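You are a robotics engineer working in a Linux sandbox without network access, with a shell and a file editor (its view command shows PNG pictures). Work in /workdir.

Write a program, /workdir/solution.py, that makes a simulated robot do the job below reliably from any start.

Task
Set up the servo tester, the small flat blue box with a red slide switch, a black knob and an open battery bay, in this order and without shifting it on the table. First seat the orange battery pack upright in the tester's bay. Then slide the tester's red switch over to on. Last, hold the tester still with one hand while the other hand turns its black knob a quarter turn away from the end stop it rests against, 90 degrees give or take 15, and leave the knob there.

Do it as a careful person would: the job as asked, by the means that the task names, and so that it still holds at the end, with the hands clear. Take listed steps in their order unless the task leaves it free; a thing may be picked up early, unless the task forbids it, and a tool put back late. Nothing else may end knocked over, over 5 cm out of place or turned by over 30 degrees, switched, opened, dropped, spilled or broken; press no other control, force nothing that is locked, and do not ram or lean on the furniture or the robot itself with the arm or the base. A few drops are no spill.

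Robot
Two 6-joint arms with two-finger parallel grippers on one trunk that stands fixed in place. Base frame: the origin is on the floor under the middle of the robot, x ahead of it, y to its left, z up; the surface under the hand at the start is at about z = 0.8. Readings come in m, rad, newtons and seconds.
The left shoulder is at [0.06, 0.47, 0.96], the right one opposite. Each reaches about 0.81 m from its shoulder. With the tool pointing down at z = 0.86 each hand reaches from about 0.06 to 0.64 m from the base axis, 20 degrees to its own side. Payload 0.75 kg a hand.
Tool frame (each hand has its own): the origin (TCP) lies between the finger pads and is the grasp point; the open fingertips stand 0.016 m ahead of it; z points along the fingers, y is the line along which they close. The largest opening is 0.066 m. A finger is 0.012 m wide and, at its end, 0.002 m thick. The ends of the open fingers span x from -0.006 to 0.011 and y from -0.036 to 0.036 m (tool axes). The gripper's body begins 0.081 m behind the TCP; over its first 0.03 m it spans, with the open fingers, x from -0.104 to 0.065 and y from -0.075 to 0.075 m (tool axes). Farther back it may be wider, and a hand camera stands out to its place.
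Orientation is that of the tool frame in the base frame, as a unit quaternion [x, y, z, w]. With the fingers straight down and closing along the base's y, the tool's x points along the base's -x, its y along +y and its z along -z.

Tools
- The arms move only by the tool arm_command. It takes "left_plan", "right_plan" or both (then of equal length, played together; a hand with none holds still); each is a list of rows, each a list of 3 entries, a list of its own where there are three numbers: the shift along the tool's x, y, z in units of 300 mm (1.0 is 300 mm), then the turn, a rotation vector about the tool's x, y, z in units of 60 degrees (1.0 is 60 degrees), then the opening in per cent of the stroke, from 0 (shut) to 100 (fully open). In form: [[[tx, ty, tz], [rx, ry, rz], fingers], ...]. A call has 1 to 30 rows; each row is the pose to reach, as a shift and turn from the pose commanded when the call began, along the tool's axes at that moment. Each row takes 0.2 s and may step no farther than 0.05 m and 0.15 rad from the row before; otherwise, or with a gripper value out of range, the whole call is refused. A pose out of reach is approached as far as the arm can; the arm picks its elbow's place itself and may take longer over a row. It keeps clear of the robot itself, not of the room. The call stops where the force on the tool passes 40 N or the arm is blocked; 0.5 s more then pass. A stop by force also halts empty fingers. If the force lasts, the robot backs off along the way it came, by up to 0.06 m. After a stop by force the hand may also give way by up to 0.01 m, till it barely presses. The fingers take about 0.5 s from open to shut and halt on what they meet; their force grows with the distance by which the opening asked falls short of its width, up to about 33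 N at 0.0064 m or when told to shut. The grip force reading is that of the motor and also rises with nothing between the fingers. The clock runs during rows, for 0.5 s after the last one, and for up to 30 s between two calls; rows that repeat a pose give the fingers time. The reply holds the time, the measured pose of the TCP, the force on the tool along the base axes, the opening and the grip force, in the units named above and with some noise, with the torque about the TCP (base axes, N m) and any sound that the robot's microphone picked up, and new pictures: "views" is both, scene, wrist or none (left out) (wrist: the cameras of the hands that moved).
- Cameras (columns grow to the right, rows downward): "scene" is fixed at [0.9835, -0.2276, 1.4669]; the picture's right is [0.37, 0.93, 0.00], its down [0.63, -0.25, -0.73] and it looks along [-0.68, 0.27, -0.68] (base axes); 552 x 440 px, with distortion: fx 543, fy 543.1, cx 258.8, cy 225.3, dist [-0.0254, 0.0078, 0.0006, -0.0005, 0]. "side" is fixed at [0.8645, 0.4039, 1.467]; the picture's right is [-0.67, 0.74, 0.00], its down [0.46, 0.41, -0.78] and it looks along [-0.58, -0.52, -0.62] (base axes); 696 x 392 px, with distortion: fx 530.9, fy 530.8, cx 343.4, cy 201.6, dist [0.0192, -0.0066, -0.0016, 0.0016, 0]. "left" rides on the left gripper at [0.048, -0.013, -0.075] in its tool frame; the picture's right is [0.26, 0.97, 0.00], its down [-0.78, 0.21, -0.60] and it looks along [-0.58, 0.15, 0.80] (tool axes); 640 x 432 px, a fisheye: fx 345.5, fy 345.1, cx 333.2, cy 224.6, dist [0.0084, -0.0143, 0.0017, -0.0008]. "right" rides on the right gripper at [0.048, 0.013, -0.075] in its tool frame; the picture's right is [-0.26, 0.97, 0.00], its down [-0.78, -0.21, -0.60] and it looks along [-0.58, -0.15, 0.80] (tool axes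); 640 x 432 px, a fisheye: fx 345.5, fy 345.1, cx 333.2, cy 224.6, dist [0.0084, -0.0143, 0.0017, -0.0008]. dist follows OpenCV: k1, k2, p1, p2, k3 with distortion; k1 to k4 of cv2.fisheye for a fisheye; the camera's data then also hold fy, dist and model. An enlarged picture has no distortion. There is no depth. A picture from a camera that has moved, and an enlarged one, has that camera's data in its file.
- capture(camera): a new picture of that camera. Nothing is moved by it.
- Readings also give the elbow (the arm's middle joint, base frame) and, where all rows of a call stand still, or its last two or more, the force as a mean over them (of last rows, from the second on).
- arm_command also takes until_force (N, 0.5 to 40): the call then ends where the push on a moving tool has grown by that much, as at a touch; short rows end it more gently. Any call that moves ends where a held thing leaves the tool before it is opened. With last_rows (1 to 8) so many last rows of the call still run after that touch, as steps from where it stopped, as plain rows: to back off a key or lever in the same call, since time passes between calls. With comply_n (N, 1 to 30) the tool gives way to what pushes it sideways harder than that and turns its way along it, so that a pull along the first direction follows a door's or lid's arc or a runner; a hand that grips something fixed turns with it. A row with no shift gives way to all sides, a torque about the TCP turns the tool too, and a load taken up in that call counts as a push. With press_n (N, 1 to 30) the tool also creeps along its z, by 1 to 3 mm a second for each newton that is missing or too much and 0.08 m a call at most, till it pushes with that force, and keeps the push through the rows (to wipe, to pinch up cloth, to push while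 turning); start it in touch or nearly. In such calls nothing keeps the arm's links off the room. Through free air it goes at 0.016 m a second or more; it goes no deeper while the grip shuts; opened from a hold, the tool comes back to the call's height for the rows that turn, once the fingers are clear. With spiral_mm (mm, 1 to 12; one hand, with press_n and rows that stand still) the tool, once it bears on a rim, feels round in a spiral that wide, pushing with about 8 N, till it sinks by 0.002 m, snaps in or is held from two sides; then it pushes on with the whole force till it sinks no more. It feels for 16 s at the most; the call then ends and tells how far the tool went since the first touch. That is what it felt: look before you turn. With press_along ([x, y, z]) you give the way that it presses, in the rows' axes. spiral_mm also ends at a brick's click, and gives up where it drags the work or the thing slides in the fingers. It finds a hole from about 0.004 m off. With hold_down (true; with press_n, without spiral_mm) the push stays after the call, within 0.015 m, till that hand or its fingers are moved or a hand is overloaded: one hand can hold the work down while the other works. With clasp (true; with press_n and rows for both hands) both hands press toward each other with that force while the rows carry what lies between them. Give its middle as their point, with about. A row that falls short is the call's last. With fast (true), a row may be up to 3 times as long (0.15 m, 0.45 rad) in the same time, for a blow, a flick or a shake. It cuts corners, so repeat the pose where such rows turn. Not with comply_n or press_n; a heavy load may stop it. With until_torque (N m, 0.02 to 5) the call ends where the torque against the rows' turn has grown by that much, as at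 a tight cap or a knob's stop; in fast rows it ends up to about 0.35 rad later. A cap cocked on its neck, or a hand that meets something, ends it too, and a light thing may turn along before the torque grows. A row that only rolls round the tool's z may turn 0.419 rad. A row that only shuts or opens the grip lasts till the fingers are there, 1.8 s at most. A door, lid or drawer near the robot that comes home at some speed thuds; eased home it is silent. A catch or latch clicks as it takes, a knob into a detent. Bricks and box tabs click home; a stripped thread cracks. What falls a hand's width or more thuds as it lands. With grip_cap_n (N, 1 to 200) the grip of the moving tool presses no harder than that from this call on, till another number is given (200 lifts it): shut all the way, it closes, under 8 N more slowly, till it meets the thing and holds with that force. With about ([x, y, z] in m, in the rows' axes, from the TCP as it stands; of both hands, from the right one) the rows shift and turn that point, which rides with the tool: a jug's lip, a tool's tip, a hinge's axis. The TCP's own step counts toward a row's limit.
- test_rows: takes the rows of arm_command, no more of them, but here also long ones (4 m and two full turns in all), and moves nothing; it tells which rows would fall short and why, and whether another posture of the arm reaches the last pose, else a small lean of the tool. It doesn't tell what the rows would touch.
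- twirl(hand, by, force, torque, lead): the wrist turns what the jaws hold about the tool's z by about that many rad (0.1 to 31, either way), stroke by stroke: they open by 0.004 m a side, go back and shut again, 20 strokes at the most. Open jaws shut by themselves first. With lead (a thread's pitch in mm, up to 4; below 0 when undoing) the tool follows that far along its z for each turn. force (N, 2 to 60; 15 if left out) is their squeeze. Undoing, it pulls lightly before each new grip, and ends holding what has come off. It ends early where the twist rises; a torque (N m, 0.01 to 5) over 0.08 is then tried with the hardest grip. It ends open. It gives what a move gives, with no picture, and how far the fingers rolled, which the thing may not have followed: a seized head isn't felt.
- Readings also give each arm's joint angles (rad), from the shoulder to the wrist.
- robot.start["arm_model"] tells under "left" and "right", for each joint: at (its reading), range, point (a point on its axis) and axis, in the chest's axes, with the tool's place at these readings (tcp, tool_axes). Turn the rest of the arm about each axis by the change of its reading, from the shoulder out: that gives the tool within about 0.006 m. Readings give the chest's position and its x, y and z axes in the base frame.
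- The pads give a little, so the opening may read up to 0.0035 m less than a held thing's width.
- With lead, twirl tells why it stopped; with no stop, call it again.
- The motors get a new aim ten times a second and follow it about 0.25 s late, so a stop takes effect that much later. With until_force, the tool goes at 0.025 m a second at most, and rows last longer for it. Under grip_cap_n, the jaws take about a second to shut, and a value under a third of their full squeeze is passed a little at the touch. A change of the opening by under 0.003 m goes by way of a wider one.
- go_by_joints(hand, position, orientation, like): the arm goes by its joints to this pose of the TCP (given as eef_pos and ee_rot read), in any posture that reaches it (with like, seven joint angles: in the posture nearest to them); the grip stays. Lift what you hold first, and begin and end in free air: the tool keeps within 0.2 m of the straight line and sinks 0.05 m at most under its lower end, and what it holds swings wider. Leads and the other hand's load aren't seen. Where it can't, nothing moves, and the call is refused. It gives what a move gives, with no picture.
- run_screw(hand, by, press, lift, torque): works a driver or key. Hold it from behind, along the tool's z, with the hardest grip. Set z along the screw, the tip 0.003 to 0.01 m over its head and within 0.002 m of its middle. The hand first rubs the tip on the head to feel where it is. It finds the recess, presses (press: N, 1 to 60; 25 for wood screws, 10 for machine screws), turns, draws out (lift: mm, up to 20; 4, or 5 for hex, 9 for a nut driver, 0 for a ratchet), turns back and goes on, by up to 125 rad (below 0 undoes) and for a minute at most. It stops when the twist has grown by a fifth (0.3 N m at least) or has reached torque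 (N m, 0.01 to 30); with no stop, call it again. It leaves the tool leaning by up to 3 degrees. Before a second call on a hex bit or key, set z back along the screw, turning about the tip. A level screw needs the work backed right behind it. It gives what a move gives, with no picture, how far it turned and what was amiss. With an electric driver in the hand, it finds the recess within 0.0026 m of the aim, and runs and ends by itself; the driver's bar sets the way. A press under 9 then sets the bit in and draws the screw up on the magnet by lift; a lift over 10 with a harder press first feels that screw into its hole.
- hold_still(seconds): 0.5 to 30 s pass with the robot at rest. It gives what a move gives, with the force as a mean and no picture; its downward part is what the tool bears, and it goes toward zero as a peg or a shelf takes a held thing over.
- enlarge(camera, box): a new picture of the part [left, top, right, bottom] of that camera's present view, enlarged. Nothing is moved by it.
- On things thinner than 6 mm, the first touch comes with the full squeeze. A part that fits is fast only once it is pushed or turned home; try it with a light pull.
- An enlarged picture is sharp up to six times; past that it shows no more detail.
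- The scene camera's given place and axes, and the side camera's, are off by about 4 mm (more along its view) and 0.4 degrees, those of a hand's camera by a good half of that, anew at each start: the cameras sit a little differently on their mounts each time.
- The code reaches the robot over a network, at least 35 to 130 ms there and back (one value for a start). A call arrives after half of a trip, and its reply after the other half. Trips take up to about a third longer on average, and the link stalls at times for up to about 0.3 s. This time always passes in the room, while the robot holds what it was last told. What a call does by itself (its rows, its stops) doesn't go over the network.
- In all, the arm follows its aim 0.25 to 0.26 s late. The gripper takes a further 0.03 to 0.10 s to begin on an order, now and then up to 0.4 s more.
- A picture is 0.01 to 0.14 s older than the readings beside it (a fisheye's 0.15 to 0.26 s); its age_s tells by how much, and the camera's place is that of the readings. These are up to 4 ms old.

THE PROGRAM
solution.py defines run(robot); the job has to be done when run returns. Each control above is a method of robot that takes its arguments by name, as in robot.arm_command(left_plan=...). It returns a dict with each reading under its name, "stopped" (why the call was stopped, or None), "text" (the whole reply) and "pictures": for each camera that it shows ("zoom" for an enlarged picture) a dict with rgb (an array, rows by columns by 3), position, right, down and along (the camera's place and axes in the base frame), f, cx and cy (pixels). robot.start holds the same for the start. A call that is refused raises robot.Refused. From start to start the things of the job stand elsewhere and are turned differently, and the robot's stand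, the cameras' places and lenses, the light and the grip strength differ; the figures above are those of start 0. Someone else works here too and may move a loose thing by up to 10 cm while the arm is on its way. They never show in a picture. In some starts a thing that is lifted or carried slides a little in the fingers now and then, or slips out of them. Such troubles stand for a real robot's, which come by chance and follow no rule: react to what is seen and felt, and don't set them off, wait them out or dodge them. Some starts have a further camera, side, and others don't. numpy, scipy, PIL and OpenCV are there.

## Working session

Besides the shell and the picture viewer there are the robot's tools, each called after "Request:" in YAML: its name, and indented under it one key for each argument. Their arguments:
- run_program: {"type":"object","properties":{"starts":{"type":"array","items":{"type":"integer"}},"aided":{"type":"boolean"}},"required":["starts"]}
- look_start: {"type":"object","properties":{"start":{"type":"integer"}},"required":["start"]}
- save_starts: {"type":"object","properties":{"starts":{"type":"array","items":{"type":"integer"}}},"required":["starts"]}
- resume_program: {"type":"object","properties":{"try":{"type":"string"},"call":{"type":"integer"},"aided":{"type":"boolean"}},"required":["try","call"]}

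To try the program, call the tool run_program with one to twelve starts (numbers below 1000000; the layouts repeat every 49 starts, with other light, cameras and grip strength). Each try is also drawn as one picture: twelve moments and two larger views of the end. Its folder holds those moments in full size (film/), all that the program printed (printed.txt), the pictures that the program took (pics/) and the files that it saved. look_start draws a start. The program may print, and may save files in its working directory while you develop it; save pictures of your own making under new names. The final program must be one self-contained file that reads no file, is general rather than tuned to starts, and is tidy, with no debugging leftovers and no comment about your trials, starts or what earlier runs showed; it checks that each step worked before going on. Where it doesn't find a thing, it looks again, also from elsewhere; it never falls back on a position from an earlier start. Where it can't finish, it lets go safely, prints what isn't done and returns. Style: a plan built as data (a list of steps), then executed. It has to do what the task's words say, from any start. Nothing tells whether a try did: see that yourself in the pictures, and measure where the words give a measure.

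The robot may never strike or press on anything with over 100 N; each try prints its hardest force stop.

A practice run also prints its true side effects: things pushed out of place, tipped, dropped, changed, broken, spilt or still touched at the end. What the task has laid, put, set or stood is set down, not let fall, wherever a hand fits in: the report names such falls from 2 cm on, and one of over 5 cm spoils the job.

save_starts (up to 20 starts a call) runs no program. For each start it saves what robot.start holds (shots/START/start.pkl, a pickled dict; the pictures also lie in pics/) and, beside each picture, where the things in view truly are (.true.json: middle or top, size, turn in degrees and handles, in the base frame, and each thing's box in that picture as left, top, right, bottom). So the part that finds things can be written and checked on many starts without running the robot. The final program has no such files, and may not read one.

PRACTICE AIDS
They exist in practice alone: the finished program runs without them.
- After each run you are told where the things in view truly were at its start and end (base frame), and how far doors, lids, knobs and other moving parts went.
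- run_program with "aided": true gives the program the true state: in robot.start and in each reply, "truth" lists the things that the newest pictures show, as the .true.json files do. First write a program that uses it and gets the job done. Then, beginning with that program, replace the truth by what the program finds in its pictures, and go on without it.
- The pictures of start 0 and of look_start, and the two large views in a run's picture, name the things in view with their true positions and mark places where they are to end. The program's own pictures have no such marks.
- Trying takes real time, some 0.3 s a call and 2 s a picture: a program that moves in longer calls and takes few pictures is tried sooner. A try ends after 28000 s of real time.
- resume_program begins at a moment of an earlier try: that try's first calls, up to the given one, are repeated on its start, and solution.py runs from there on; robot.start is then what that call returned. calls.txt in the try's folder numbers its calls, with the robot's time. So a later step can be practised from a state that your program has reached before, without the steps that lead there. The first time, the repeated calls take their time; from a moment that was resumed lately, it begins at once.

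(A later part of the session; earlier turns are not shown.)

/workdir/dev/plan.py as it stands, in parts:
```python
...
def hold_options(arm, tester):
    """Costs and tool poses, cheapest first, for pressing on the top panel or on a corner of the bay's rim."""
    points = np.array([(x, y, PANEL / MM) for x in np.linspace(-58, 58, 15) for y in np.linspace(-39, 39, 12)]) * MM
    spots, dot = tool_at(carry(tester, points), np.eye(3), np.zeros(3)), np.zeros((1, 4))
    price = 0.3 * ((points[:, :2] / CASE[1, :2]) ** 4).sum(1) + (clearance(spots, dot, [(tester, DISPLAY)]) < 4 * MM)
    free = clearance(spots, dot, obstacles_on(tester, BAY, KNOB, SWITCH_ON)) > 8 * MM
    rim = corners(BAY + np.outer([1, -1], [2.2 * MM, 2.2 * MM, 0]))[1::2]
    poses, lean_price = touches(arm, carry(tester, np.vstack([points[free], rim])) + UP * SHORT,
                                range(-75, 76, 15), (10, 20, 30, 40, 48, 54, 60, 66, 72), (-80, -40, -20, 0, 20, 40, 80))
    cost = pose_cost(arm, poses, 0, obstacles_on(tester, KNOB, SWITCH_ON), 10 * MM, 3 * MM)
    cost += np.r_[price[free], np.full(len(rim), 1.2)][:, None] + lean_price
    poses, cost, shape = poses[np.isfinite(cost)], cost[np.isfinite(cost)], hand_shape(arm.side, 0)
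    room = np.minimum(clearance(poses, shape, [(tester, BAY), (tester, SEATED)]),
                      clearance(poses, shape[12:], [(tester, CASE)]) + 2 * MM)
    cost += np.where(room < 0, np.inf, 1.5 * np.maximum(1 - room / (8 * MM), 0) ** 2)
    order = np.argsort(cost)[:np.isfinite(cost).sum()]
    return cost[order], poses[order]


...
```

```bash
cd /workdir; sed -i 's/(10, 20, 30, 40, 48, 54, 60, 66, 72)/(10, 20, 30, 40, 48, 54, 60)/' dev/plan.py; cat dev/build.py dev/geom.py dev/vision.py
```

```text
import sys,re
dev='dev' in sys.argv
parts=[]
for m in('geom','vision','arm','plan','bench','job'):
    L=open(f'/workdir/dev/{m}.py').read().split('\n')
    if m!='geom': L=L[1:]
    if not dev: L=[l for l in L if not l.endswith('#DBG')]
    parts.append('\n'.join(L).strip('\n'))
s='\n\n\n'.join(parts)+'\n'
if dev: s+=open('/workdir/dev/devtail.py').read()
for a in sys.argv[2:]: s+='\n'+open('/workdir/dev/'+a).read()
open('/workdir/solution.py','w').write(s)
compile(s,'s','exec'); print(len(s.split('\n')),'lines')
import itertools
from collections import namedtuple

import cv2
import numpy as np
from scipy.linalg import block_diag
from scipy.spatial.distance import cdist
from scipy.spatial.transform import Rotation

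MM = 0.001
TABLE = 0.8
UP = np.array([0.0, 0.0, 1.0])
rad, inv, norm = np.radians, np.linalg.inv, np.linalg.norm


# ------------------------------------------------------------------ geometry

def frame(p=(0, 0, 0), R=None):
    T = np.eye(4)
    T[:3, 3] = p
    if R is not None:
        T[:3, :3] = R
    return T


def turn(v):
    return Rotation.from_rotvec(v).as_matrix()


def rotvec(R):
    return Rotation.from_matrix(R).as_rotvec()


def carry(T, points):
    return np.asarray(points) @ T[:3, :3].T + T[:3, 3]


def unit(v):
    return v / np.maximum(norm(v, axis=-1, keepdims=True), 1e-12)


def wrap(angle):
    return (angle + np.pi) % (2 * np.pi) - np.pi


def heading(v):
    return np.arctan2(v[1], v[0])


def flat(x, y, yaw, z=TABLE):
    return frame([x, y, z], turn(UP * yaw))


def moved(T, shift=(0, 0, 0), spin=(0, 0, 0), pivot=None):
    """T turned about a pivot (its own origin if none), then shifted, both in base axes."""
    R = turn(np.asarray(spin, float))
    pivot = T[:3, 3] if pivot is None else pivot
    return frame(pivot + R @ (T[:3, 3] - pivot) + shift, R @ T[:3, :3])


def blend(A, B, t):
    return moved(A, t * (B[:3, 3] - A[:3, 3]), t * rotvec(B[:3, :3] @ A[:3, :3].T))


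def gap(A, B):
    return norm(A[:3, 3] - B[:3, 3]), norm(rotvec(A[:3, :3].T @ B[:3, :3]))


def lean(azimuth, tilt):
    """Tool axes with the fingers tilted from straight down toward an azimuth."""
    return turn(UP * azimuth) @ turn([0, np.pi - tilt, 0])


def block(centre, size):
    """Low and high corner, in metres, of a box given in millimetres."""
    return (np.array(centre) + np.outer([-0.5, 0.5], size)) * MM


def corners(box):
    return np.array(list(itertools.product(*box.T)))



def note(*a):  #DBG
    print(*a, flush=True)  #DBG
from geom import *
# ------------------------------------------------------------------ the things' shapes
# Tester frame: origin on the table under its middle, x from OFF toward ON.
# Battery frame: origin in its middle, x along its width, z from its foot to its top.

PANEL, BAY_FLOOR, BAY_RIM = 18 * MM, 22 * MM, 44 * MM
CASE = block([0, 0, 10], [130, 90, 16])
BAY = block([-38, 22, 30.2], [46, 34, 28.4])
PLUG = block([0, 18, 26], [9, 6, 16])
SWITCH = block([-46, -24, 24.6], [12, 14, 13.2])
KNOB = block([34, -18, 26], [24.8, 24.8, 16])
DISPLAY = block([38, 26, 19.25], [36.2, 14.2, 0])
OUTLINE = block([0, 0, 18], [126.65, 87.15, 0])
PACK = block([0, 0, 0], [34, 22, 72])
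LABEL = block([0, 0, -14.3], [26, 22, 20.4])
POINTER = np.r_[KNOB.mean(0)[:2], 35.3 * MM]
DIAL_MIDDLE = rad(90)                       # direction of the knob's pointer midway between its end stops
SWITCH_TRAVEL = 12 * MM
RESTS = [(PACK[1, 2], np.eye(3)), (PACK[1, 1], turn([np.pi / 2, 0, 0])), (PACK[1, 0], turn([0, np.pi / 2, 0]))]
FINGER = np.array([[-1.3, 0, 16.3], [8.3, 0, 16.3], [8.3, 2.9, 16.3], [-16, 4, -25], [14.75, 15.8, -15]])


def is_blue(c):
    return c[..., 2] > 1.12 * c[..., 0] + 2


def is_orange(c):
    return (c[..., 1] < 0.68 * c[..., 0]) & (c[..., 2] < 0.58 * c[..., 1]) & (c[..., 0] > 45)


def is_red(c):
    return (c[..., 1] < 0.48 * c[..., 0]) & (c[..., 2] > 0.5 * c[..., 1]) & (c[..., 0] > 50)


def is_dark(c):
    return (c.max(axis=-1) < 66) & ~is_blue(c)


def is_pale(c):
    return (c[..., 1] > 0.88 * c[..., 0]) & (c[..., 1] > 85) & ~is_blue(c)


def is_table(c):
    return (c[..., 1] > 0.56 * c[..., 0]) & (c[..., 2] < 0.73 * c[..., 1]) & (c[..., 0] > 30)


# Kind of edge: a colour mix that falls across it, and tests for its inner and outer side.
EDGE_KINDS = {
    'case': ((-1.0, 0, 1.0), lambda a, b: (a[..., 2] > 0.85 * a[..., 0]) & is_table(b)),
    'outline': ((0, 0.5, 0.5), lambda a, b: is_blue(a) & ~is_dark(b)),
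    'display': ((0, 1.0, 0), lambda a, b: is_pale(a) & (b[..., 1] < 0.75 * a[..., 1])),
    'switch': ((1.0, -0.5, -0.5), lambda a, b: is_red(a) & ~is_red(b) & ~is_dark(b)),
    'knob': ((1.0, 0, -1.0), lambda a, b: ~is_blue(a) & (a[..., 0] < 130) & is_blue(b)),
    'finger': ((-0.5, -0.5, 0), lambda a, b: (a[..., 0] < 110) & (b.max(axis=-1) > 1.5 * a.max(axis=-1))),
    'pack': ((1.0, -1.33, 0), lambda a, b: is_orange(a) & ~is_orange(b) & ~is_dark(b)),
}
LEAST_DETAIL = {'outline': 1.5, 'display': 0.4}     # pixels per millimetre that it takes to make out the finer kinds


def box_edges(box, radius, spacing=3 * MM):
    """Rows of point, tangent and the two face normals along the edges of a rounded box."""
    core = box + np.outer([1, -1], [radius] * 3)
    rows = []
    for i, j, k in ((0, 1, 2), (1, 2, 0), (2, 0, 1)):
        count = max(3, int((core[1, i] - core[0, i]) / spacing))
        for s, a, b in itertools.product((np.arange(count) + 1) / (count + 1), (0, 1), (0, 1)):
            point = np.empty(3)
            point[[i, j, k]] = core[0, i] + s * (core[1, i] - core[0, i]), core[a, j], core[b, k]
            rows.append([point, np.eye(3)[i], np.eye(3)[j] * (2 * a - 1), np.eye(3)[k] * (2 * b - 1)])
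    return np.array(rows)


def box_outline(box, radius):
    """A function that gives the rounded box's contour as seen from an eye point."""
    P, T, A, B = box_edges(box, radius).transpose(1, 0, 2)

    def contour(eye):
        sight = eye - P
        seen = ((A * sight).sum(1) - radius) * ((B * sight).sum(1) - radius) < 0
        out = unit(np.cross(T, sight))
        out *= np.sign((out * (A + B)).sum(1))[:, None]
        return (P + radius * out)[seen], T[seen], out[seen]
    return contour


def decal_outline(box, trim, spacing):
    """The same for a rectangle that lies flat on the tester, less its corners."""
    rows = []
    for i, side in itertools.product((0, 1), (0, 1)):
        for s in np.linspace(box[0, i] + trim, box[1, i] - trim, int((box[1, i] - box[0, i]) / spacing)):
            point = box[side].copy()
            point[i] = s
            rows.append([point, np.eye(3)[i], np.eye(3)[1 - i] * (2 * side - 1)])
    return lambda eye: np.array(rows).transpose(1, 0, 2)


def label_outline(box):
    """The same for the upper and lower border of the battery's label, on the wide face that is turned to the eye."""
    def contour(eye):
        rows = np.array([[(x, box[int(eye[1] > 0), 1], box[end, 2]), (1, 0, 0), UP * (1 - 2 * end)]
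                         for x in np.linspace(*box[:, 0], 8) for end in (0, 1)])
        facing = unit(eye - rows[:, 0])[:, 1] * np.sign(eye[1])
        return rows[facing > 0.3].transpose(1, 0, 2)
    return contour


def knob_outline(box, taper=1.6 * MM):
    """The same for the knob: the far rim of its top, the near rim of its foot and its flanks."""
    middle, radius = box.mean(0), (box[1, 0] - box[0, 0]) / 2
    angle = np.linspace(0, 2 * np.pi, 28, endpoint=False)
    out = np.c_[np.cos(angle), np.sin(angle), 0 * angle]

    def contour(eye):
        toward = unit((eye - middle) * [1, 1, 0])
        facing = out @ toward
        top = middle + out * (radius - taper) + UP * (box[1, 2] - middle[2])
        foot = middle + out * radius + UP * (box[0, 2] - middle[2])
        far, near = facing < -0.3, facing > 0.3
        parts = [(top[far], np.cross(UP, out[far]), out[far]), (foot[near], np.cross(UP, out[near]), out[near])]
        for side in (np.cross(UP, toward), np.cross(toward, UP)):
            s = np.linspace(-0.35, 0.35, 4)[:, None]
            flank = middle + side * (radius - taper * (s + 0.5)) + UP * s * (box[1, 2] - box[0, 2])
            parts.append((flank, np.tile(UP, (4, 1)), np.tile(side, (4, 1))))
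        return [np.vstack(column) for column in zip(*parts)]
    return contour


def finger_outline(opening):
    """The same for the edges of both fingertips that a hand's own camera sees, in the tool frame."""
    rows = []
    for side in (-1, 1):
        far, near, outer, far_root, outer_root = (FINGER * MM + [0, opening / 2, 0]) * [1, side, 1]
        for a, b, count, out in ((far, near, 8, UP), (far, far_root, 14, [0, -side, 0]), (outer, outer_root, 14, UP)):
            rows += [[a + s * (b - a), unit(b - a), out] for s in np.linspace(0.12, 0.88, count)]
    return lambda eye: np.array(rows, float).transpose(1, 0, 2)


def blocked(points, eye, box):
    """Whether the lines from the points to the eye pass through the box."""
    ray = eye - points
    ray[np.abs(ray) < 1e-9] = 1e-9
    ends = (box[:, None, :] - points) / ray
    enter, leave = ends.min(0).max(1), ends.max(0).min(1)
    return (leave > np.maximum(enter, 0)) & (enter < 1)


def spread(shift, spin):
    """Covariance of a pose from its standard deviations along and about the base axes."""
    return np.diag(np.maximum(np.r_[np.broadcast_to(shift, 3), np.broadcast_to(spin, 3)], 1e-6) ** 2)


def on_table(shift, spin):
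    return spread([shift, shift, 0], [0, 0, spin])


class Node:
    """A pose to be fitted, with what was believed of it beforehand and how firmly."""

    def __init__(self, pose, doubt, pivot=None):
        self.pose, self.prior = pose.copy(), pose.copy()
        self.doubt = self.prior_doubt = doubt
        self.pivot = np.zeros(3) if pivot is None else carry(inv(pose), pivot)

    def drift(self):
        return np.r_[carry(self.pose, self.pivot) - carry(self.prior, self.pivot),
                     rotvec(self.pose[:3, :3] @ self.prior[:3, :3].T)]


class Body(Node):
    """A thing as parts: (kind of edge, contour function, solid box or None)."""

    def __init__(self, parts, pose, doubt=spread(0, 0)):
        super().__init__(pose, doubt)
        self.parts = parts


def tester_parts():
    return [('case', box_outline(CASE, 2.1 * MM), CASE), ('case', box_outline(BAY, 2.5 * MM), BAY),
            ('outline', decal_outline(OUTLINE, 5 * MM, 3 * MM), None),
            ('display', decal_outline(DISPLAY, 2 * MM, 2 * MM), None),
            ('knob', knob_outline(KNOB), KNOB), (None, None, PLUG)]


TESTER_PARTS = tester_parts()
SWITCH_PARTS = [('switch', box_outline(SWITCH, 2.4 * MM), SWITCH)]
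PACK_PARTS = [('pack', box_outline(PACK, 1.5 * MM), PACK), ('pack', label_outline(LABEL), PACK)]


# ------------------------------------------------------------------ pictures

def camera_pose(picture):
    U, _, V = np.linalg.svd(np.column_stack([picture[k] for k in ('right', 'down', 'along')]))
    return frame(picture['position'], U @ V)


def balanced(rgb):
    """The picture with its colour cast evened out, going by the table top that fills much of it."""
    rgb = rgb.astype(np.float32)
    sample = rgb[::6, ::6].reshape(-1, 3)
    sample = sample[is_table(sample) & (sample[:, 0] > 120) & (sample[:, 1] > 0.66 * sample[:, 0])]
    if len(sample) > 200:
        rgb[..., 1] *= np.clip(0.77 / np.median(sample[:, 1] / sample[:, 0]), 0.9, 1.08)
    return rgb


class View(Node):
    """A picture with its lens, the pose of its camera and the spheres (x, y, z, radius) that stand in its way."""

    def __init__(self, picture, pose, doubt=spread(0, 0), pivot=None, blinds=np.zeros((0, 4))):
        super().__init__(pose, doubt, pivot)
        self.picture = picture
        self.rgb = balanced(picture['rgb'])
        blinds = np.c_[carry(inv(pose), blinds[:, :3]), blinds[:, 3]]
        self.blinds = blinds[norm(blinds[:, :3], axis=1) > blinds[:, 3] + 5 * MM]

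    def project(self, points):
        pic = self.picture
        x, y, z = np.moveaxis(carry(inv(self.pose), points), -1, 0)
        k = pic.get('dist', np.zeros(5))
        if pic.get('model') == 'fisheye':
            r = np.hypot(x, y) + 1e-12
            a = np.minimum(np.arctan2(r, z), 1.4)
            scale = a * (1 + k[0] * a ** 2 + k[1] * a ** 4 + k[2] * a ** 6 + k[3] * a ** 8) / r
            u, v = x * scale, y * scale
        else:
            x, y = x / np.maximum(z, 1e-3), y / np.maximum(z, 1e-3)
            r2 = np.minimum(x * x + y * y, 2.0)
            scale = 1 + k[0] * r2 + k[1] * r2 ** 2
            u = x * scale + 2 * k[2] * x * y + k[3] * (r2 + 2 * x * x)
            v = y * scale + 2 * k[3] * x * y + k[2] * (r2 + 2 * y * y)
        return np.stack([pic['cx'] + pic['f'] * u, pic['cy'] + pic.get('fy', pic['f']) * v], -1)

    def meet(self, pixel, height):
        """Where the ray through a pixel meets a level plane (lens distortion left out)."""
        pic = self.picture
        xy = (np.asarray(pixel) - [pic['cx'], pic['cy']]) / pic['f']
        depth = norm(xy) / np.tan(norm(xy) + 1e-9) if pic.get('model') == 'fisheye' else 1.0
        ray = self.pose[:3, :3] @ np.r_[xy, depth]
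        return self.pose[:3, 3] + ray * (height - self.pose[2, 3]) / min(ray[2], -1e-3)

    def inside(self, pixels, margin=0):
        height, width = self.rgb.shape[:2]
        return ((pixels >= margin) & (pixels <= np.array([width, height]) - 1 - margin)).all(-1)

    def colours(self, pixels):
        grid = pixels.astype(np.float32)
        return cv2.remap(self.rgb, grid[..., 0], grid[..., 1], cv2.INTER_LINEAR, borderMode=cv2.BORDER_REPLICATE)

    def hidden(self, points, bodies, skip=None):
        rays, centres = carry(inv(self.pose), points), self.blinds[:, :3]
        along = np.clip(unit(rays) @ centres.T, 0, norm(rays, axis=1)[:, None])
        result = ((centres ** 2).sum(1) - along ** 2 < self.blinds[:, 3] ** 2).any(1)
        for body in bodies:
            back = inv(body.pose)
            for _, _, solid in body.parts:
                if solid is not None and solid is not skip:
                    result |= blocked(carry(back, points), carry(back, self.pose[:3, 3]), solid)
        return result


def find_edges(view, body, bodies, reach):
    """Looks across each visible piece of the body's contour, `reach` metres each way, for its edge.

    Gives the pieces' points, the picture normals, the edges' pixels and the pieces looked at."""
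    eye = view.pose[:3, 3]
    found, looked = [], 0
    for kind, contour, solid in body.parts:
        if kind is None or kind == 'outline' and reach > 1.6 * MM:
            continue
        P, T, out = contour(carry(inv(body.pose), eye))
        world = carry(body.pose, P)
        pixel = view.project(world)
        normal = unit(view.project(carry(body.pose, P + T * MM)) - pixel) @ [[0, 1], [-1, 0]]
        across = ((view.project(carry(body.pose, P + out * MM)) - pixel) * normal).sum(1)
        keep = view.inside(pixel, 4) & (world[:, 2] > TABLE - 0.01) & (np.abs(across) >= LEAST_DETAIL.get(kind, 0))
        backdrop = eye + (world - eye) * ((eye[2] - TABLE) / (eye[2] - world[:, 2:]))
        keep &= ~view.hidden(backdrop if kind == 'case' else world + UP * 0.3 * MM, bodies, solid)
        if not keep.any():
            continue
        P, world, pixel, normal = P[keep], world[keep], pixel[keep], (normal * np.sign(across)[:, None])[keep]
        scale = view.picture['f'] / norm(world - eye, axis=1).mean()
        span, side = int(np.clip(reach * scale, 2, 45)), int(np.clip(0.8 * MM * scale, 3, 4))
        steps = np.arange(-span - side, span + side + 1)
        rays = pixel[:, None] + steps[:, None] * normal[:, None]
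        sideways = (normal @ [[0, 1], [-1, 0]])[:, None]
        colour = np.mean([view.colours(rays + k * sideways) for k in (-1.5, 0, 1.5)], 0)
        mix, test = EDGE_KINDS[kind]
        level = colour @ np.array(mix, np.float32)
        if kind == 'outline':
            strength = level - np.maximum(np.roll(level, 2, 1), np.roll(level, -2, 1))
            shape = level
        else:
            strength = shape = np.roll(level, 1, 1) - np.roll(level, -1, 1)
        good = (shape >= np.roll(shape, 1, 1)) & (shape > np.roll(shape, -1, 1)) & (strength > 8)
        good &= test(np.roll(colour, side, 1), np.roll(colour, -side, 1))
        good &= (np.abs(steps) <= span) & view.inside(rays, side)
        merit = np.where(good, strength / (1 + (2 * steps / span) ** 2), 0)
        row = np.flatnonzero(merit.max(1) > 0)
        at = merit.argmax(1)[row]
        before, peak, after = (shape[row, at + k] for k in (-1, 0, 1))
        offset = steps[at] + 0.5 * (before - after) / (before - 2 * peak + after - 1e-6)
        edge = pixel[row] + offset[:, None] * normal[row]
        found.append(np.c_[P[row], normal[row], edge])
        looked += len(P)
    return (np.vstack(found) if found else np.zeros((0, 7))), looked


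def fit(views, bodies, reach):
    """Moves cameras and things, within their priors, until the contours lie on the pictures' edges.

    Gives for each view and body the number of edge pieces that agree and the number looked at."""
    nodes = views + bodies
    stages = [r for r in (16 * MM, 10 * MM, 6 * MM, 4 * MM, 2.5 * MM) if r <= reach] + [1.5 * MM, 1.2 * MM]
    tally = np.zeros((len(views), len(bodies), 2), int)
    for stage in stages:
        pairs = [(i, j, *find_edges(view, body, bodies, stage))
                 for i, view in enumerate(views) for j, body in enumerate(bodies)]
        for softness in (1.0, 0.5, 0.25, 0.25):
            H = block_diag(*[inv(node.prior_doubt) for node in nodes])
            g = H @ np.concatenate([node.drift() for node in nodes])
            for i, j, edges, looked in pairs:
                view, body = views[i], bodies[j]
                tally[i, j] = 0, looked
                if not len(edges):
                    continue
                world, normal = carry(body.pose, edges[:, :3]), edges[:, 3:5]
                pixels = view.project(world + np.vstack([np.zeros(3), np.eye(3)])[:, None] * 1e-5)
                miss = ((pixels[0] - edges[:, 5:]) * normal).sum(1)
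                slope = ((pixels[1:] - pixels[0]) * normal).sum(2).T / 1e-5
                scale = view.picture['f'] / norm(world - view.pose[:3, 3], axis=1)
                noise = np.hypot(0.5, 0.25 * MM * scale)
                weight = (1 + (miss / np.maximum(softness * stage * scale, noise)) ** 2) ** -2 / (2 * noise) ** 2
                J = np.zeros((len(edges), len(nodes), 6))
                for index, node, sign in ((i, view, -1), (len(views) + j, body, 1)):
                    J[:, index] = sign * np.c_[slope, np.cross(world - carry(node.pose, node.pivot), slope)]
                J = J.reshape(len(edges), -1)
                H += J.T @ (J * weight[:, None])
                g += J.T @ (miss * weight)
                tally[i, j, 0] = (np.abs(miss) < 1.5 * noise).sum()
            for node, step in zip(nodes, -np.linalg.solve(H, g).reshape(-1, 6)):
                node.pose = moved(node.pose, step[:3], step[3:], carry(node.pose, node.pivot))
    doubt = inv(H)
    for k, node in enumerate(nodes):
        node.doubt = doubt[6 * k:6 * k + 6, 6 * k:6 * k + 6]
    return tally


def search(view, parts, poses, span, axes=np.eye(3)):
    """The pose, among these and their shifts up to span along two axes, whose contours best match the colours."""
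    line = np.arange(-span, span + MM, 3 * MM)
    shifts = np.array([(x, y, 0) for x in line for y in line]) @ axes.T
    best = 0.0, None
    for pose in poses:
        body, score = Body(parts, pose), []
        for kind, contour, solid in parts:
            if kind in (None, 'outline'):
                continue
            P, _, out = contour(carry(inv(pose), view.pose[:3, 3]))
            keep = np.flatnonzero(~view.hidden(carry(pose, P + UP * MM), [body], solid))
            keep = keep[::max(1, len(keep) // 24)]
            if len(keep):
                inner, outer = (view.colours(view.project(carry(pose, (P + k * out)[keep]) + shifts[:, None]))
                                for k in (-3.5 * MM, 3.5 * MM))
                score.append(EDGE_KINDS[kind][1](inner, outer).mean(1))
        score = np.mean(score or [[0.0]], 0)
        if score.max() > best[0]:
            best = score.max(), moved(pose, shifts[score > score.max() - 1e-6].mean(0))
    return best


def aim_at(view, body):
    """Turns a camera of uncertain aim by up to about ten degrees, so that the body lies where the picture shows it."""
    sight = body.pose[:3, 3] - view.pose[:3, 3]
    _, apparent = search(view, body.parts, [body.pose], 0.19 * norm(sight), lean(heading(sight), np.arccos(-unit(sight)[2])))
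    if apparent is not None:
        view.pose = moved(view.pose, spin=np.cross(unit(apparent[:3, 3] - view.pose[:3, 3]), unit(sight)))


def blobs(view, mask, height, least, most):
    """Places on the work area of the mask's patches that are from least to most square metres large."""
    mask = cv2.morphologyEx(mask.astype(np.uint8), cv2.MORPH_OPEN, np.ones((3, 3), np.uint8))
    _, _, stats, centres = cv2.connectedComponentsWithStats(mask)
    places = []
    for k in np.argsort(-stats[1:, cv2.CC_STAT_AREA])[:25] + 1:
        place = view.meet(centres[k], height)
        area = stats[k, cv2.CC_STAT_AREA] * (norm(place - view.pose[:3, 3]) / view.picture['f']) ** 2
        if least < area < most and 0.18 < place[0] < 0.76 and abs(place[1]) < 0.48:
            places.append(place)
    return places[:4]


def quality(tally):
    """Share of the edge pieces looked at that agree; it is low where only a few were in view."""
    agree, looked = tally.reshape(-1, 2).sum(0)
    return agree / (looked + 20)


def spot_tester(view):
    """The likeliest rough pose of the tester in one picture, or None."""
    options = [search(view, TESTER_PARTS + SWITCH_PARTS, [flat(x, y, rad(yaw)) for yaw in range(0, 360, 6)], 18 * MM)
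               for x, y, _ in blobs(view, is_blue(view.rgb), TABLE + PANEL, 2e-3, 25e-3)]
    return max([(0.25, None)] + options, key=lambda option: option[0])[1]


def fit_resting_pack(view, place, others):
    """Quality and pose of the battery, standing or lying, that best explains an orange patch at the place."""
    eye = view.pose[:3, 3]
    options = [(0.0, None)]
    for height, R in RESTS:
        middle = eye + (place - eye) * (TABLE + height - eye[2]) / (place[2] - eye[2])
        for yaws in np.split(np.arange(0, 180, 10), 3):
            rough = search(view, PACK_PARTS[:1], [frame(middle, turn(UP * rad(yaw)) @ R) for yaw in yaws], 21 * MM)[1]
            if rough is not None:
                pack = Body(PACK_PARTS[:1], rough, on_table(10 * MM, rad(20)))
                options.append((quality(fit([view], [pack] + others, 6 * MM)[:, 0]), pack.pose))
    return max(options, key=lambda option: option[0])


def foot_down(views, pack):
    """The battery's pose, turned end over end if its white label shows that its foot is at the other end."""
    patch = np.array([(x, 11, z) for x in np.linspace(-11, 11, 8) for z in np.linspace(6, 22, 8)]) * MM
    evidence = 0.0
    for view, side in itertools.product(views, (1, -1)):
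        facing = side * unit(carry(inv(pack), view.pose[:3, 3]) - [0, side * PACK[1, 1], 0])[1]
        top, foot = (is_orange(view.colours(view.project(carry(pack, patch * [1, side, end]))[None])).mean()
                     for end in (1, -1))
        evidence += max(facing, 0) * (top - foot)
    return pack if evidence >= 0 else pack @ frame(R=turn([0, np.pi, 0]))


def switch_in(views, tester, others):
    """How far the switch has slid from off; None if it is not in view."""
    options = [(5, None)]
    for slid in np.linspace(0, SWITCH_TRAVEL, 4):
        switch = Body(SWITCH_PARTS, tester @ frame([slid, 0, 0]), on_table(2 * MM, 0))
        agree = fit(views, [switch] + others, 4 * MM)[:, 0, 0].sum()
        if tester[:3, 0] @ switch.doubt[:3, :3] @ tester[:3, 0] < (0.7 * MM) ** 2:
            options.append((agree, np.clip((inv(tester) @ switch.pose)[0, 3], 0, SWITCH_TRAVEL)))
    return max(options, key=lambda option: option[0])[1]


def pointer_in(view, tester):
    """Direction, on the tester's panel, of the white line on the knob; None if it is not in view."""
    along, across = np.linspace(3.5, 8.5, 11) * MM, np.linspace(-2.5, 2.5, 21) * MM
    strip = np.array([[(r, w, 0) for w in across] for r in along])
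    angles = rad(np.arange(0, 360, 3))
    points = carry(tester, POINTER + np.array([strip @ turn(UP * angle).T for angle in angles]))
    pixels = view.project(points)
    level = view.colours(pixels.reshape(len(angles), -1, 2)).min(-1).reshape(points.shape[:3])
    k = np.percentile(level[:, :, 9:12].mean(2), 20, axis=1).argmax()
    weight = np.maximum(level[k] - (level[k].max() + np.median(level)) / 2, 0)
    if weight.max(1).min() < 10 or not view.inside(pixels[k]).all():
        return None
    return wrap(angles[k] + np.arctan(np.polyfit(along, weight @ across / weight.sum(1), 1)[0]))
```

```bash
cd /workdir; cat dev/arm.py
```

```text
from vision import *
# ------------------------------------------------------------------ one arm

STROKE = 66 * MM
PAD = np.array([3.5, 0, 10]) * MM           # middle of the finger pads, in the tool frame
TIP = np.array([3.5, 0, 16.3]) * MM         # middle and half size of the shut fingertips' end
TIP_HALF = np.array([4.8, 2.9, 0]) * MM
CAMERA, GAZE = np.array([48, 0, -75]) * MM, 0.24    # the hand camera's place, and the slope of its best line of sight
SAFE_HEIGHT = TABLE + 0.125                 # above this a hand, with or without the battery, clears everything
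ELBOW_CRANK = np.arctan(0.2)                # the upper arm's line lies this far off the joints' zero
STRAIGHTISH = 0.645                         # from a straighter elbow, the friction of bending it reads as a great force
JOINT_STIFFNESS = np.array([136, 136, 136, 28, 40, 40])


class Trouble(Exception):
    """A step cannot go on as it was planned."""


def hand_shape(side, opening):
    """The gripper as spheres in the tool frame, from the fingertips back: rows of x, y, z and radius."""
    rows = []
    for z in (14.4, 9, 3, -5, -15, -28, -44, -64):
        back = 16.3 - z
        half = min(1.45 + 0.205 * back, 15)
        xs = np.linspace(max(-1.3 - 0.356 * back, -25) + half, 8.3 + 0.21 * back - half, 2 + (z > 5))
        rows += [(x, sign * (opening / 2 / MM + half), z, 1.2 * half) for x in xs for sign in (-1, 1)]
    rows += [(x, y, -96, 16.5) for x in (-14, 14) for y in np.linspace(-64, 64, 7)]
    rows += [(0, 0, z, 32) for z in (-130, -165, -200)]
    rows += [(-50, 0, -128, 20), (-90, 0, -120, 31), (54, 14.5 if side == 'right' else -14.5, -83, 15)]
    return np.array(rows) * MM


def placed(poses, shape):
    return shape[:, :3] @ np.swapaxes(poses[..., :3, :3], -1, -2) + poses[..., None, :3, 3]


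def lowest(poses, shape):
    return (placed(poses, shape)[..., 2] - shape[:, 3]).min(-1)


def raised(poses, height):
    return frame(UP * height) @ poses


def clearance(poses, shape, obstacles):
    """Least distance of the shape, at each pose, from the obstacles: pairs of a pose and a box."""
    result = np.full(poses.shape[:-2], np.inf)
    for pose, box in obstacles:
        beyond = np.abs(placed(inv(pose) @ poses, shape) - box.mean(0)) - (box[1] - box[0]) / 2
        distance = np.sqrt((np.maximum(beyond, 0) ** 2) @ np.ones(3))
        result = np.minimum(result, (distance - shape[:, 3]).min(-1))
    return result


def line(start, goal, step=25 * MM):
    """Poses along a straight move, closer together toward its ends."""
    distance, angle = gap(start, goal)
    count = int(1.5 * max(distance / step, angle / 0.11) + min(distance / (5 * MM), 2)) + 2
    return [blend(start, goal, s) for s in (1 - np.cos(np.linspace(0, np.pi, count + 1)[1:])) / 2]


class Linkage:
    """Kinematics in six angles: waist, shoulder, elbow bend, forearm roll, wrist pitch, wrist roll.

    The bias holds an offset for each angle, a shift of the whole arm and a turn of the tool."""

    def __init__(self, start, side):
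        model = start['arm_model'][side]
        points = np.array(model['point'])
        self.side = side
        self.shoulder = points[1] + np.round(start['chest position'], 3)
        self.upper, self.fore = norm(points[3] - points[1]), norm(points[5] - points[3])
        self.hand = norm(model['tcp'] - points[5])
        self.bias = np.zeros(12)
        self.shunned = []           # the tool's axes at moments of trouble; later plans keep away from them

    def wrist(self, poses):
        return poses[..., :3, 3] - self.hand * self.flange(poses)[..., 2] - self.shoulder - self.bias[6:9]

    def flange(self, poses):
        return poses[..., :3, :3] @ turn(-self.bias[9:])

    def joints(self, poses):
        w = self.wrist(poses)
        d, out = norm(w, axis=-1), unit(w * [1, 1, 0])
        bend = np.arccos(np.clip((d * d - self.upper ** 2 - self.fore ** 2) / (2 * self.upper * self.fore), -1, 1))
        lift = np.arccos(w[..., 2] / d) - np.arcsin(np.clip(self.fore * np.sin(bend) / d, -1, 1))
        c, s = np.cos(lift + bend)[..., None], np.sin(lift + bend)[..., None]
        M = np.stack([c * out - s * UP, np.cross(UP, out), s * out + c * UP], -2) @ self.flange(poses)
        return np.stack([np.arctan2(w[..., 1], w[..., 0]), lift, bend, np.arctan2(M[..., 1, 2], M[..., 0, 2]),
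                         np.arccos(np.clip(M[..., 2, 2], -1, 1)), np.arctan2(M[..., 2, 1], -M[..., 2, 0])],
                        -1) - self.bias[:6]

    def forward(self, q):
        q = q + self.bias[:6]
        upper = turn(UP * q[0]) @ turn([0, q[1], 0])
        fore = upper @ turn([0, q[2], 0])
        R = fore @ Rotation.from_euler('ZYZ', q[3:]).as_matrix()
        reach = self.upper * upper[:, 2] + self.fore * fore[:, 2] + self.hand * R[:, 2]
        return frame(self.shoulder + self.bias[6:9] + reach, R @ turn(self.bias[9:]))

    def jacobian(self, q):
        T = self.forward(q)
        nudged = [self.forward(q + step) for step in np.eye(6) * 1e-5]
        return np.array([np.r_[U[:3, 3] - T[:3, 3], rotvec(U[:3, :3] @ T[:3, :3].T)] for U in nudged]).T / 1e-5

    def outward(self, point):
        return heading(point - self.shoulder)

    def strain(self, poses):
        """How awkward each pose is for the arm; infinite near a joint's end or a straight joint."""
        _, lift, bend, roll, pitch, spin = np.moveaxis(self.joints(poses), -1, 0)
        tilt = np.arccos(np.clip(-poses[..., 2, 2], -1, 1))
        fine = (lift < 1.36) & (bend > 0.4) & (bend < 2.6) & (np.abs(roll) < 1.7)
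        fine &= (pitch > 0.3) & (pitch < 2.05) & (np.abs(spin) < 2.85)
        cost = (tilt ** 2 + 8 * np.maximum(0.9 - bend, 0) ** 2 + 120 * np.maximum(0.62 - bend, 0) ** 2
                + 40 * np.maximum(lift - 1.25, 0) ** 2 + 6 * np.maximum(0.6 - pitch, 0) ** 2 + 0.03 * spin ** 2)
        return np.where(fine, cost, np.inf)

    def drawn_in(self, pose):
        """The pose, drawn toward the shoulder as far as it takes to keep the elbow well bent."""
        w = self.wrist(pose)
        excess = norm(w[:2]) - np.sqrt((0.93 * (self.upper + self.fore)) ** 2 - w[2] ** 2)
        return moved(pose, -max(excess, 0) * unit(w * [1, 1, 0]))

    def stretched(self, pose, reach):
        """The pose, leant about the finger pads just enough to keep the wrist so far from the shoulder."""
        pad = carry(pose, PAD)
        for _ in range(3):
            w = self.wrist(pose)
            lever = np.cross(self.shoulder + w - pad, unit(w))
            pose = moved(pose, spin=lever * max(reach - norm(w), 0) / (lever @ lever), pivot=pad)
        return pose

    def vantage(self, pose, subject):
        """Where the hand, drawn back from the pose, has the subject in the clear part of its camera's picture."""
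        pose = moved(pose, UP * 30 * MM - pose[:3, 2] * [120, 120, 60] * MM)
        x, y, z = carry(inv(pose), subject[:3, 3]) - CAMERA
        aside = pose[:3, :3] @ [x + GAZE * z, y / 2, 0] * [1, 1, 0]
        return self.drawn_in(moved(pose, unit(aside) * min(norm(aside), 50 * MM)))

    def aloft(self, pose):
        lack = SAFE_HEIGHT - lowest(pose, hand_shape(self.side, STROKE))
        return self.drawn_in(raised(pose, lack)) if lack > 0 else pose

    def route(self, start, goal):
        """Poses that lead up from the start, across by the joints and down to the goal."""
        first, last = self.aloft(start), self.aloft(goal)
        a, b = self.joints(first), self.joints(last)
        distance, angle = gap(first, last)
        count = int(1.25 * max(distance / 0.04, angle / 0.12, np.abs(b - a).max() / 0.14)) + 2
        s = np.linspace(0, 1, count + 1)[1:]
        across = [self.aloft(self.forward(a + k * (b - a))) for k in s - 0.1 * np.sin(2 * np.pi * s)]
        return line(start, first) * (first is not start) + across + line(last, goal) * (last is not goal)

    def overhead(self, place):
        """A pose from which the hand's camera looks down on a place, tilted as far as it takes for a distant one."""
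        for tilt in range(10, 50, 5):
            pose = self.drawn_in(frame([*place[:2], 1.02], lean(self.outward(place), rad(tilt))))
            x, _, z = carry(inv(pose), place) - CAMERA
            if x + GAZE * z > 0:
                break
        return pose

    @property
    def home(self):
        return self.overhead(np.array([0.33, 0.76 * self.shoulder[1], TABLE]))

    def spheres(self, poses, opening):
        """Hand and forearm at each pose, as rows of x, y, z and radius in the base frame."""
        shape, q = hand_shape(self.side, opening), self.joints(poses)
        wrist = self.shoulder + self.wrist(poses)
        slope = (q[..., 1] + q[..., 2])[..., None]
        back = -np.sin(slope) * unit(self.wrist(poses) * [1, 1, 0]) - np.cos(slope) * UP
        forearm = wrist[..., None, :] + back[..., None, :] * np.array([[0.05], [0.1], [0.15]])
        centres = np.concatenate([placed(poses, shape), forearm], -2)
        radii = np.broadcast_to(np.r_[shape[:, 3], [35 * MM] * 3], centres.shape[:-1])
        return np.concatenate([centres, radii[..., None]], -1)


class Friction:
    """How far each joint rests from its command: a sag, less a drag in the direction of its last move."""

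    def __init__(self, linkage):
        self.linkage = linkage
        self.terms = np.array([[0, 27, 6, 0, 1, 0], [2, 20, 7, 2.5, 3, 2.5]]).T * 1e-3
        self.bounds = self.terms + np.multiply.outer([-1, 1], self.terms * [0, 0.6] + [0.014, 0.001])
        self.doubt = np.array([np.diag([sag, drag]) ** 2 for sag, drag in
                               zip([1, 3, 3, 2, 2, 2], [1, 3, 2, 1.5, 1.5, 1.5])]) * 1e-6

    def weights(self, q, way):
        load = np.ones(6)
        load[1] = norm((self.linkage.forward(q)[:3, 3] - self.linkage.shoulder)[:2]) / 0.5
        return np.c_[load, -way * load]

    def lag(self, q, way=np.zeros(6)):
        return (self.terms * self.weights(q, way)).sum(1)

    def learn(self, q, way, miss, travel):
        """Kalman update from a free move's miss; the sag is the less certain, the more the posture changed."""
        self.doubt[:, 0, 0] += (np.array([1, 2, 3, 6, 5, 6]) * 1e-3 * min(0.15 + 2 * travel, 1)) ** 2
        h = self.weights(q, way) * np.abs(way)[:, None]
        pull = np.einsum('jab,jb->ja', self.doubt, h)
        gain = pull / ((pull * h).sum(1) + 2.5e-3 ** 2)[:, None]
        self.terms = np.clip(self.terms + gain * np.clip(miss, -0.015, 0.015)[:, None], *self.bounds)
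        self.doubt -= gain[:, :, None] * pull[:, None]


class Arm(Linkage):
    """Moves one arm precisely: it learns the joints' friction from the readings and their bias from its camera.

    Both arms share the latest readings, and the aims: the joint angles last commanded, which any stop voids."""

    def __init__(self, robot, side, readings, aims):
        super().__init__(robot.start, side)
        self.robot, self.readings, self.aims = robot, readings, aims
        self.plain = Linkage(robot.start, side)
        self.forget()
        self.friction = Friction(self.plain)
        self.grip, self.heard, self.pressing = STROKE, '', []
        picture = robot.start['pictures'][side]
        view = View(picture, camera_pose(picture), spread(3 * MM, rad(0.15)))
        fit([view], [Body([('finger', finger_outline(self.opening), None)], self.read)], 10 * MM)
        self.mount = inv(self.read) @ view.pose

    @property
    def read(self):
        return frame(self.readings[self.side + '_eef_pos'],
                     Rotation.from_quat(self.readings[self.side + '_ee_rot']).as_matrix())

    @property
    def q(self):
        """The joints' readings, refined by the finer reading of the tool's place."""
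        mirror = 1 if self.side == 'right' else -1
        q = np.delete(self.readings[self.side + '_joint angles'], 2) * [mirror, 1, 1, mirror, 1, mirror]
        q[1:3] += ELBOW_CRANK, -ELBOW_CRANK
        return q + np.linalg.pinv(self.plain.jacobian(q)[:3]) @ (self.read - self.plain.forward(q))[:3, 3]

    @property
    def pose(self):
        return self.forward(self.q)

    @property
    def slack(self):
        """The command under which the arm stays where it is and presses on nothing."""
        return self.q - self.friction.lag(self.q)

    @property
    def opening(self):
        return self.readings[self.side + '_opening']

    def forget(self):
        self.bias = np.zeros(12)
        self.doubt = np.diag(np.repeat([0.012, 0.03, 9 * MM, 0.004], [2, 4, 3, 3]) ** 2)

    def bias_effect(self):
        return np.c_[self.jacobian(self.q), block_diag(np.eye(3), self.pose[:3, :3])]

    def snap(self):
        self.doubt[6:, 6:] += spread(0.5 * MM, 0.003)
        return self.robot.capture(camera=self.side)['pictures'][self.side]

    def view(self, picture, blinds):
        """The hand camera's picture, placed as well as the arm's bias is known."""
        effect = self.bias_effect()
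        return View(picture, self.pose @ self.mount, effect @ self.doubt @ effect.T, self.pose[:3, 3], blinds)

    def learn(self, view):
        """Kalman update of the bias from a fitted view of this hand's camera."""
        gain = self.doubt @ self.bias_effect().T @ inv(view.prior_doubt)
        self.bias += gain @ view.drift()
        self.doubt += gain @ (view.doubt - view.prior_doubt) @ gain.T
        self.bias[6:9] += (view.pose @ inv(self.mount) - self.pose)[:3, 3]

    @property
    def settled(self):
        return self.side in self.aims

    def commanded(self):
        """The joint angles last commanded. Where they are not known, a move to where the arm stands settles them."""
        if not self.settled:
            aim = self.slack
            pose = self.plain.forward(aim)
            self.readings.update(self.robot.go_by_joints(
                hand=self.side, position=pose[:3, 3].tolist(), like=list(self.readings[self.side + '_joint angles']),
                orientation=Rotation.from_matrix(pose[:3, :3]).as_quat().tolist()))
            self.aims[self.side] = aim
        return self.aims[self.side]

    def send(self, aims, **options):
        """Commands the joint angles one after the other; tells whether all went through without a stop."""
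        rows, at = [], self.commanded()
        for aim in aims:
            distance, angle = gap(self.plain.forward(at), self.plain.forward(aim))
            count = int(max(distance / 0.046, angle / 0.138, np.abs(aim - at).max() / 0.2)) + 1
            rows += [at + (aim - at) * (k + 1) / count for k in range(count)]
            at = aim
        for batch in np.array_split(rows, (len(rows) + 29) // 30):
            steps = [inv(self.plain.forward(self.commanded())) @ self.plain.forward(aim) for aim in batch]
            plan = [[(D[:3, 3] / 0.3).tolist(), (rotvec(D[:3, :3]) / rad(60)).tolist(), 100 * self.grip / STROKE]
                    for D in steps]
            reply = self.robot.arm_command(**{self.side + '_plan': plan}, **options)
            self.readings.update(reply)
            if reply['stopped'] or 'reach' in reply['text']: note('   !!', self.side, reply['stopped'], [l for l in reply['text'].split('\n') if 'reach' in l])  #DBG
            self.aims[self.side], self.heard = batch[-1], str(reply.get('heard'))
            if reply['stopped']:
                self.aims.clear()
                return False
        return True

    def follow(self, poses, free=True):
        """Runs through the poses with each joint led by its friction, then eases the lead so that nothing creeps.

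        What a move through free air misses by teaches the friction."""
        lag, start = self.friction.lag, self.q
        aims, at, way = [], start, np.zeros(6)
        for q in self.joints(np.array(poses)):
            before, way = way, np.where(np.abs(q - at) > 4e-4, np.sign(q - at), way)
            if np.abs(lag(at, way) - lag(at, before)).max() > 5e-3:
                aims.append(at - lag(at, way))
            aims.append(q - lag(q, way))
            at = q
        done = self.send(aims + aims[-1:] * 2 + [at - lag(at)])
        if done and free:
            self.friction.learn(at, way, self.q - at, norm(at - start))
        note('   %5.1f %s n%2d way %s miss %s mm %s terms %s' % (self.readings['clock'], self.side[0], len(aims), ''.join('-0+'[int(w) + 1] for w in way), np.round((self.q - at) * 1e3).astype(int), np.round((self.pose - poses[-1])[:3, 3] * 1e3, 1), np.round(self.friction.terms * 1e3).astype(int).tolist()))  #DBG
        return done

    def move(self, goal, within=1.0, tries=4):
        """Goes straight to the goal and corrects until the fingertips are within so many metres of it."""
        for _ in range(tries):
            if self.follow(line(self.pose, goal)) and self.miss(goal) < within:
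                break

    def miss(self, goal):
        """The fingertips' distance from the goal, of which height counts half."""
        return norm((carry(self.pose, TIP) - carry(goal, TIP)) * [1, 1, 0.5])

    def travel(self, goal, go_on=lambda: True):
        """Goes to the goal over the top of everything, as long as the function says to go on."""
        for _ in range(8):
            if self.follow(self.route(self.pose, goal)) and self.miss(goal) < 15 * MM or not go_on():
                return
            self.aims.pop(self.side, None)
        raise Trouble(f'the {self.side} hand does not get where it should')

    def reach(self, goal):
        """Travels to the goal unless the hand is near it already."""
        if self.miss(goal) > 30 * MM or gap(self.pose, goal)[1] > rad(15):
            self.travel(goal)

    def park(self):
        self.reach(self.home)

    def set_grip(self, opening, force=200):
        self.grip = min(opening, STROKE)
        self.send([self.commanded()] * 2, grip_cap_n=force)

    def lead(self, force):
        """How far each joint's command must run ahead for the hand to press down with the force."""
        return self.jacobian(self.q)[2] * -force / JOINT_STIFFNESS

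    def press(self, force):
        """Leans down on what is just under the hand, and stays so."""
        start = self.q - self.friction.lag(self.q, np.eye(6)[1])
        self.pressing = [start + self.lead(force) * s for s in (0, 0.2, 0.4, 0.6, 0.8, 1, 1)]
        self.send(self.pressing)
        note('   press', self.side, 'lead', np.round(self.lead(force) * 1e3), 'e', np.round((self.q - self.commanded()) * 1e3), self.readings[self.side + '_ft_force'])  #DBG

    def keep_pressing(self):
        """Takes up the last press again if a stop of either arm has taken it off."""
        if not self.settled:
            self.send(self.pressing[2:])

    def ease(self):
        """Takes off whatever the arm presses with."""
        self.send([self.slack])
```

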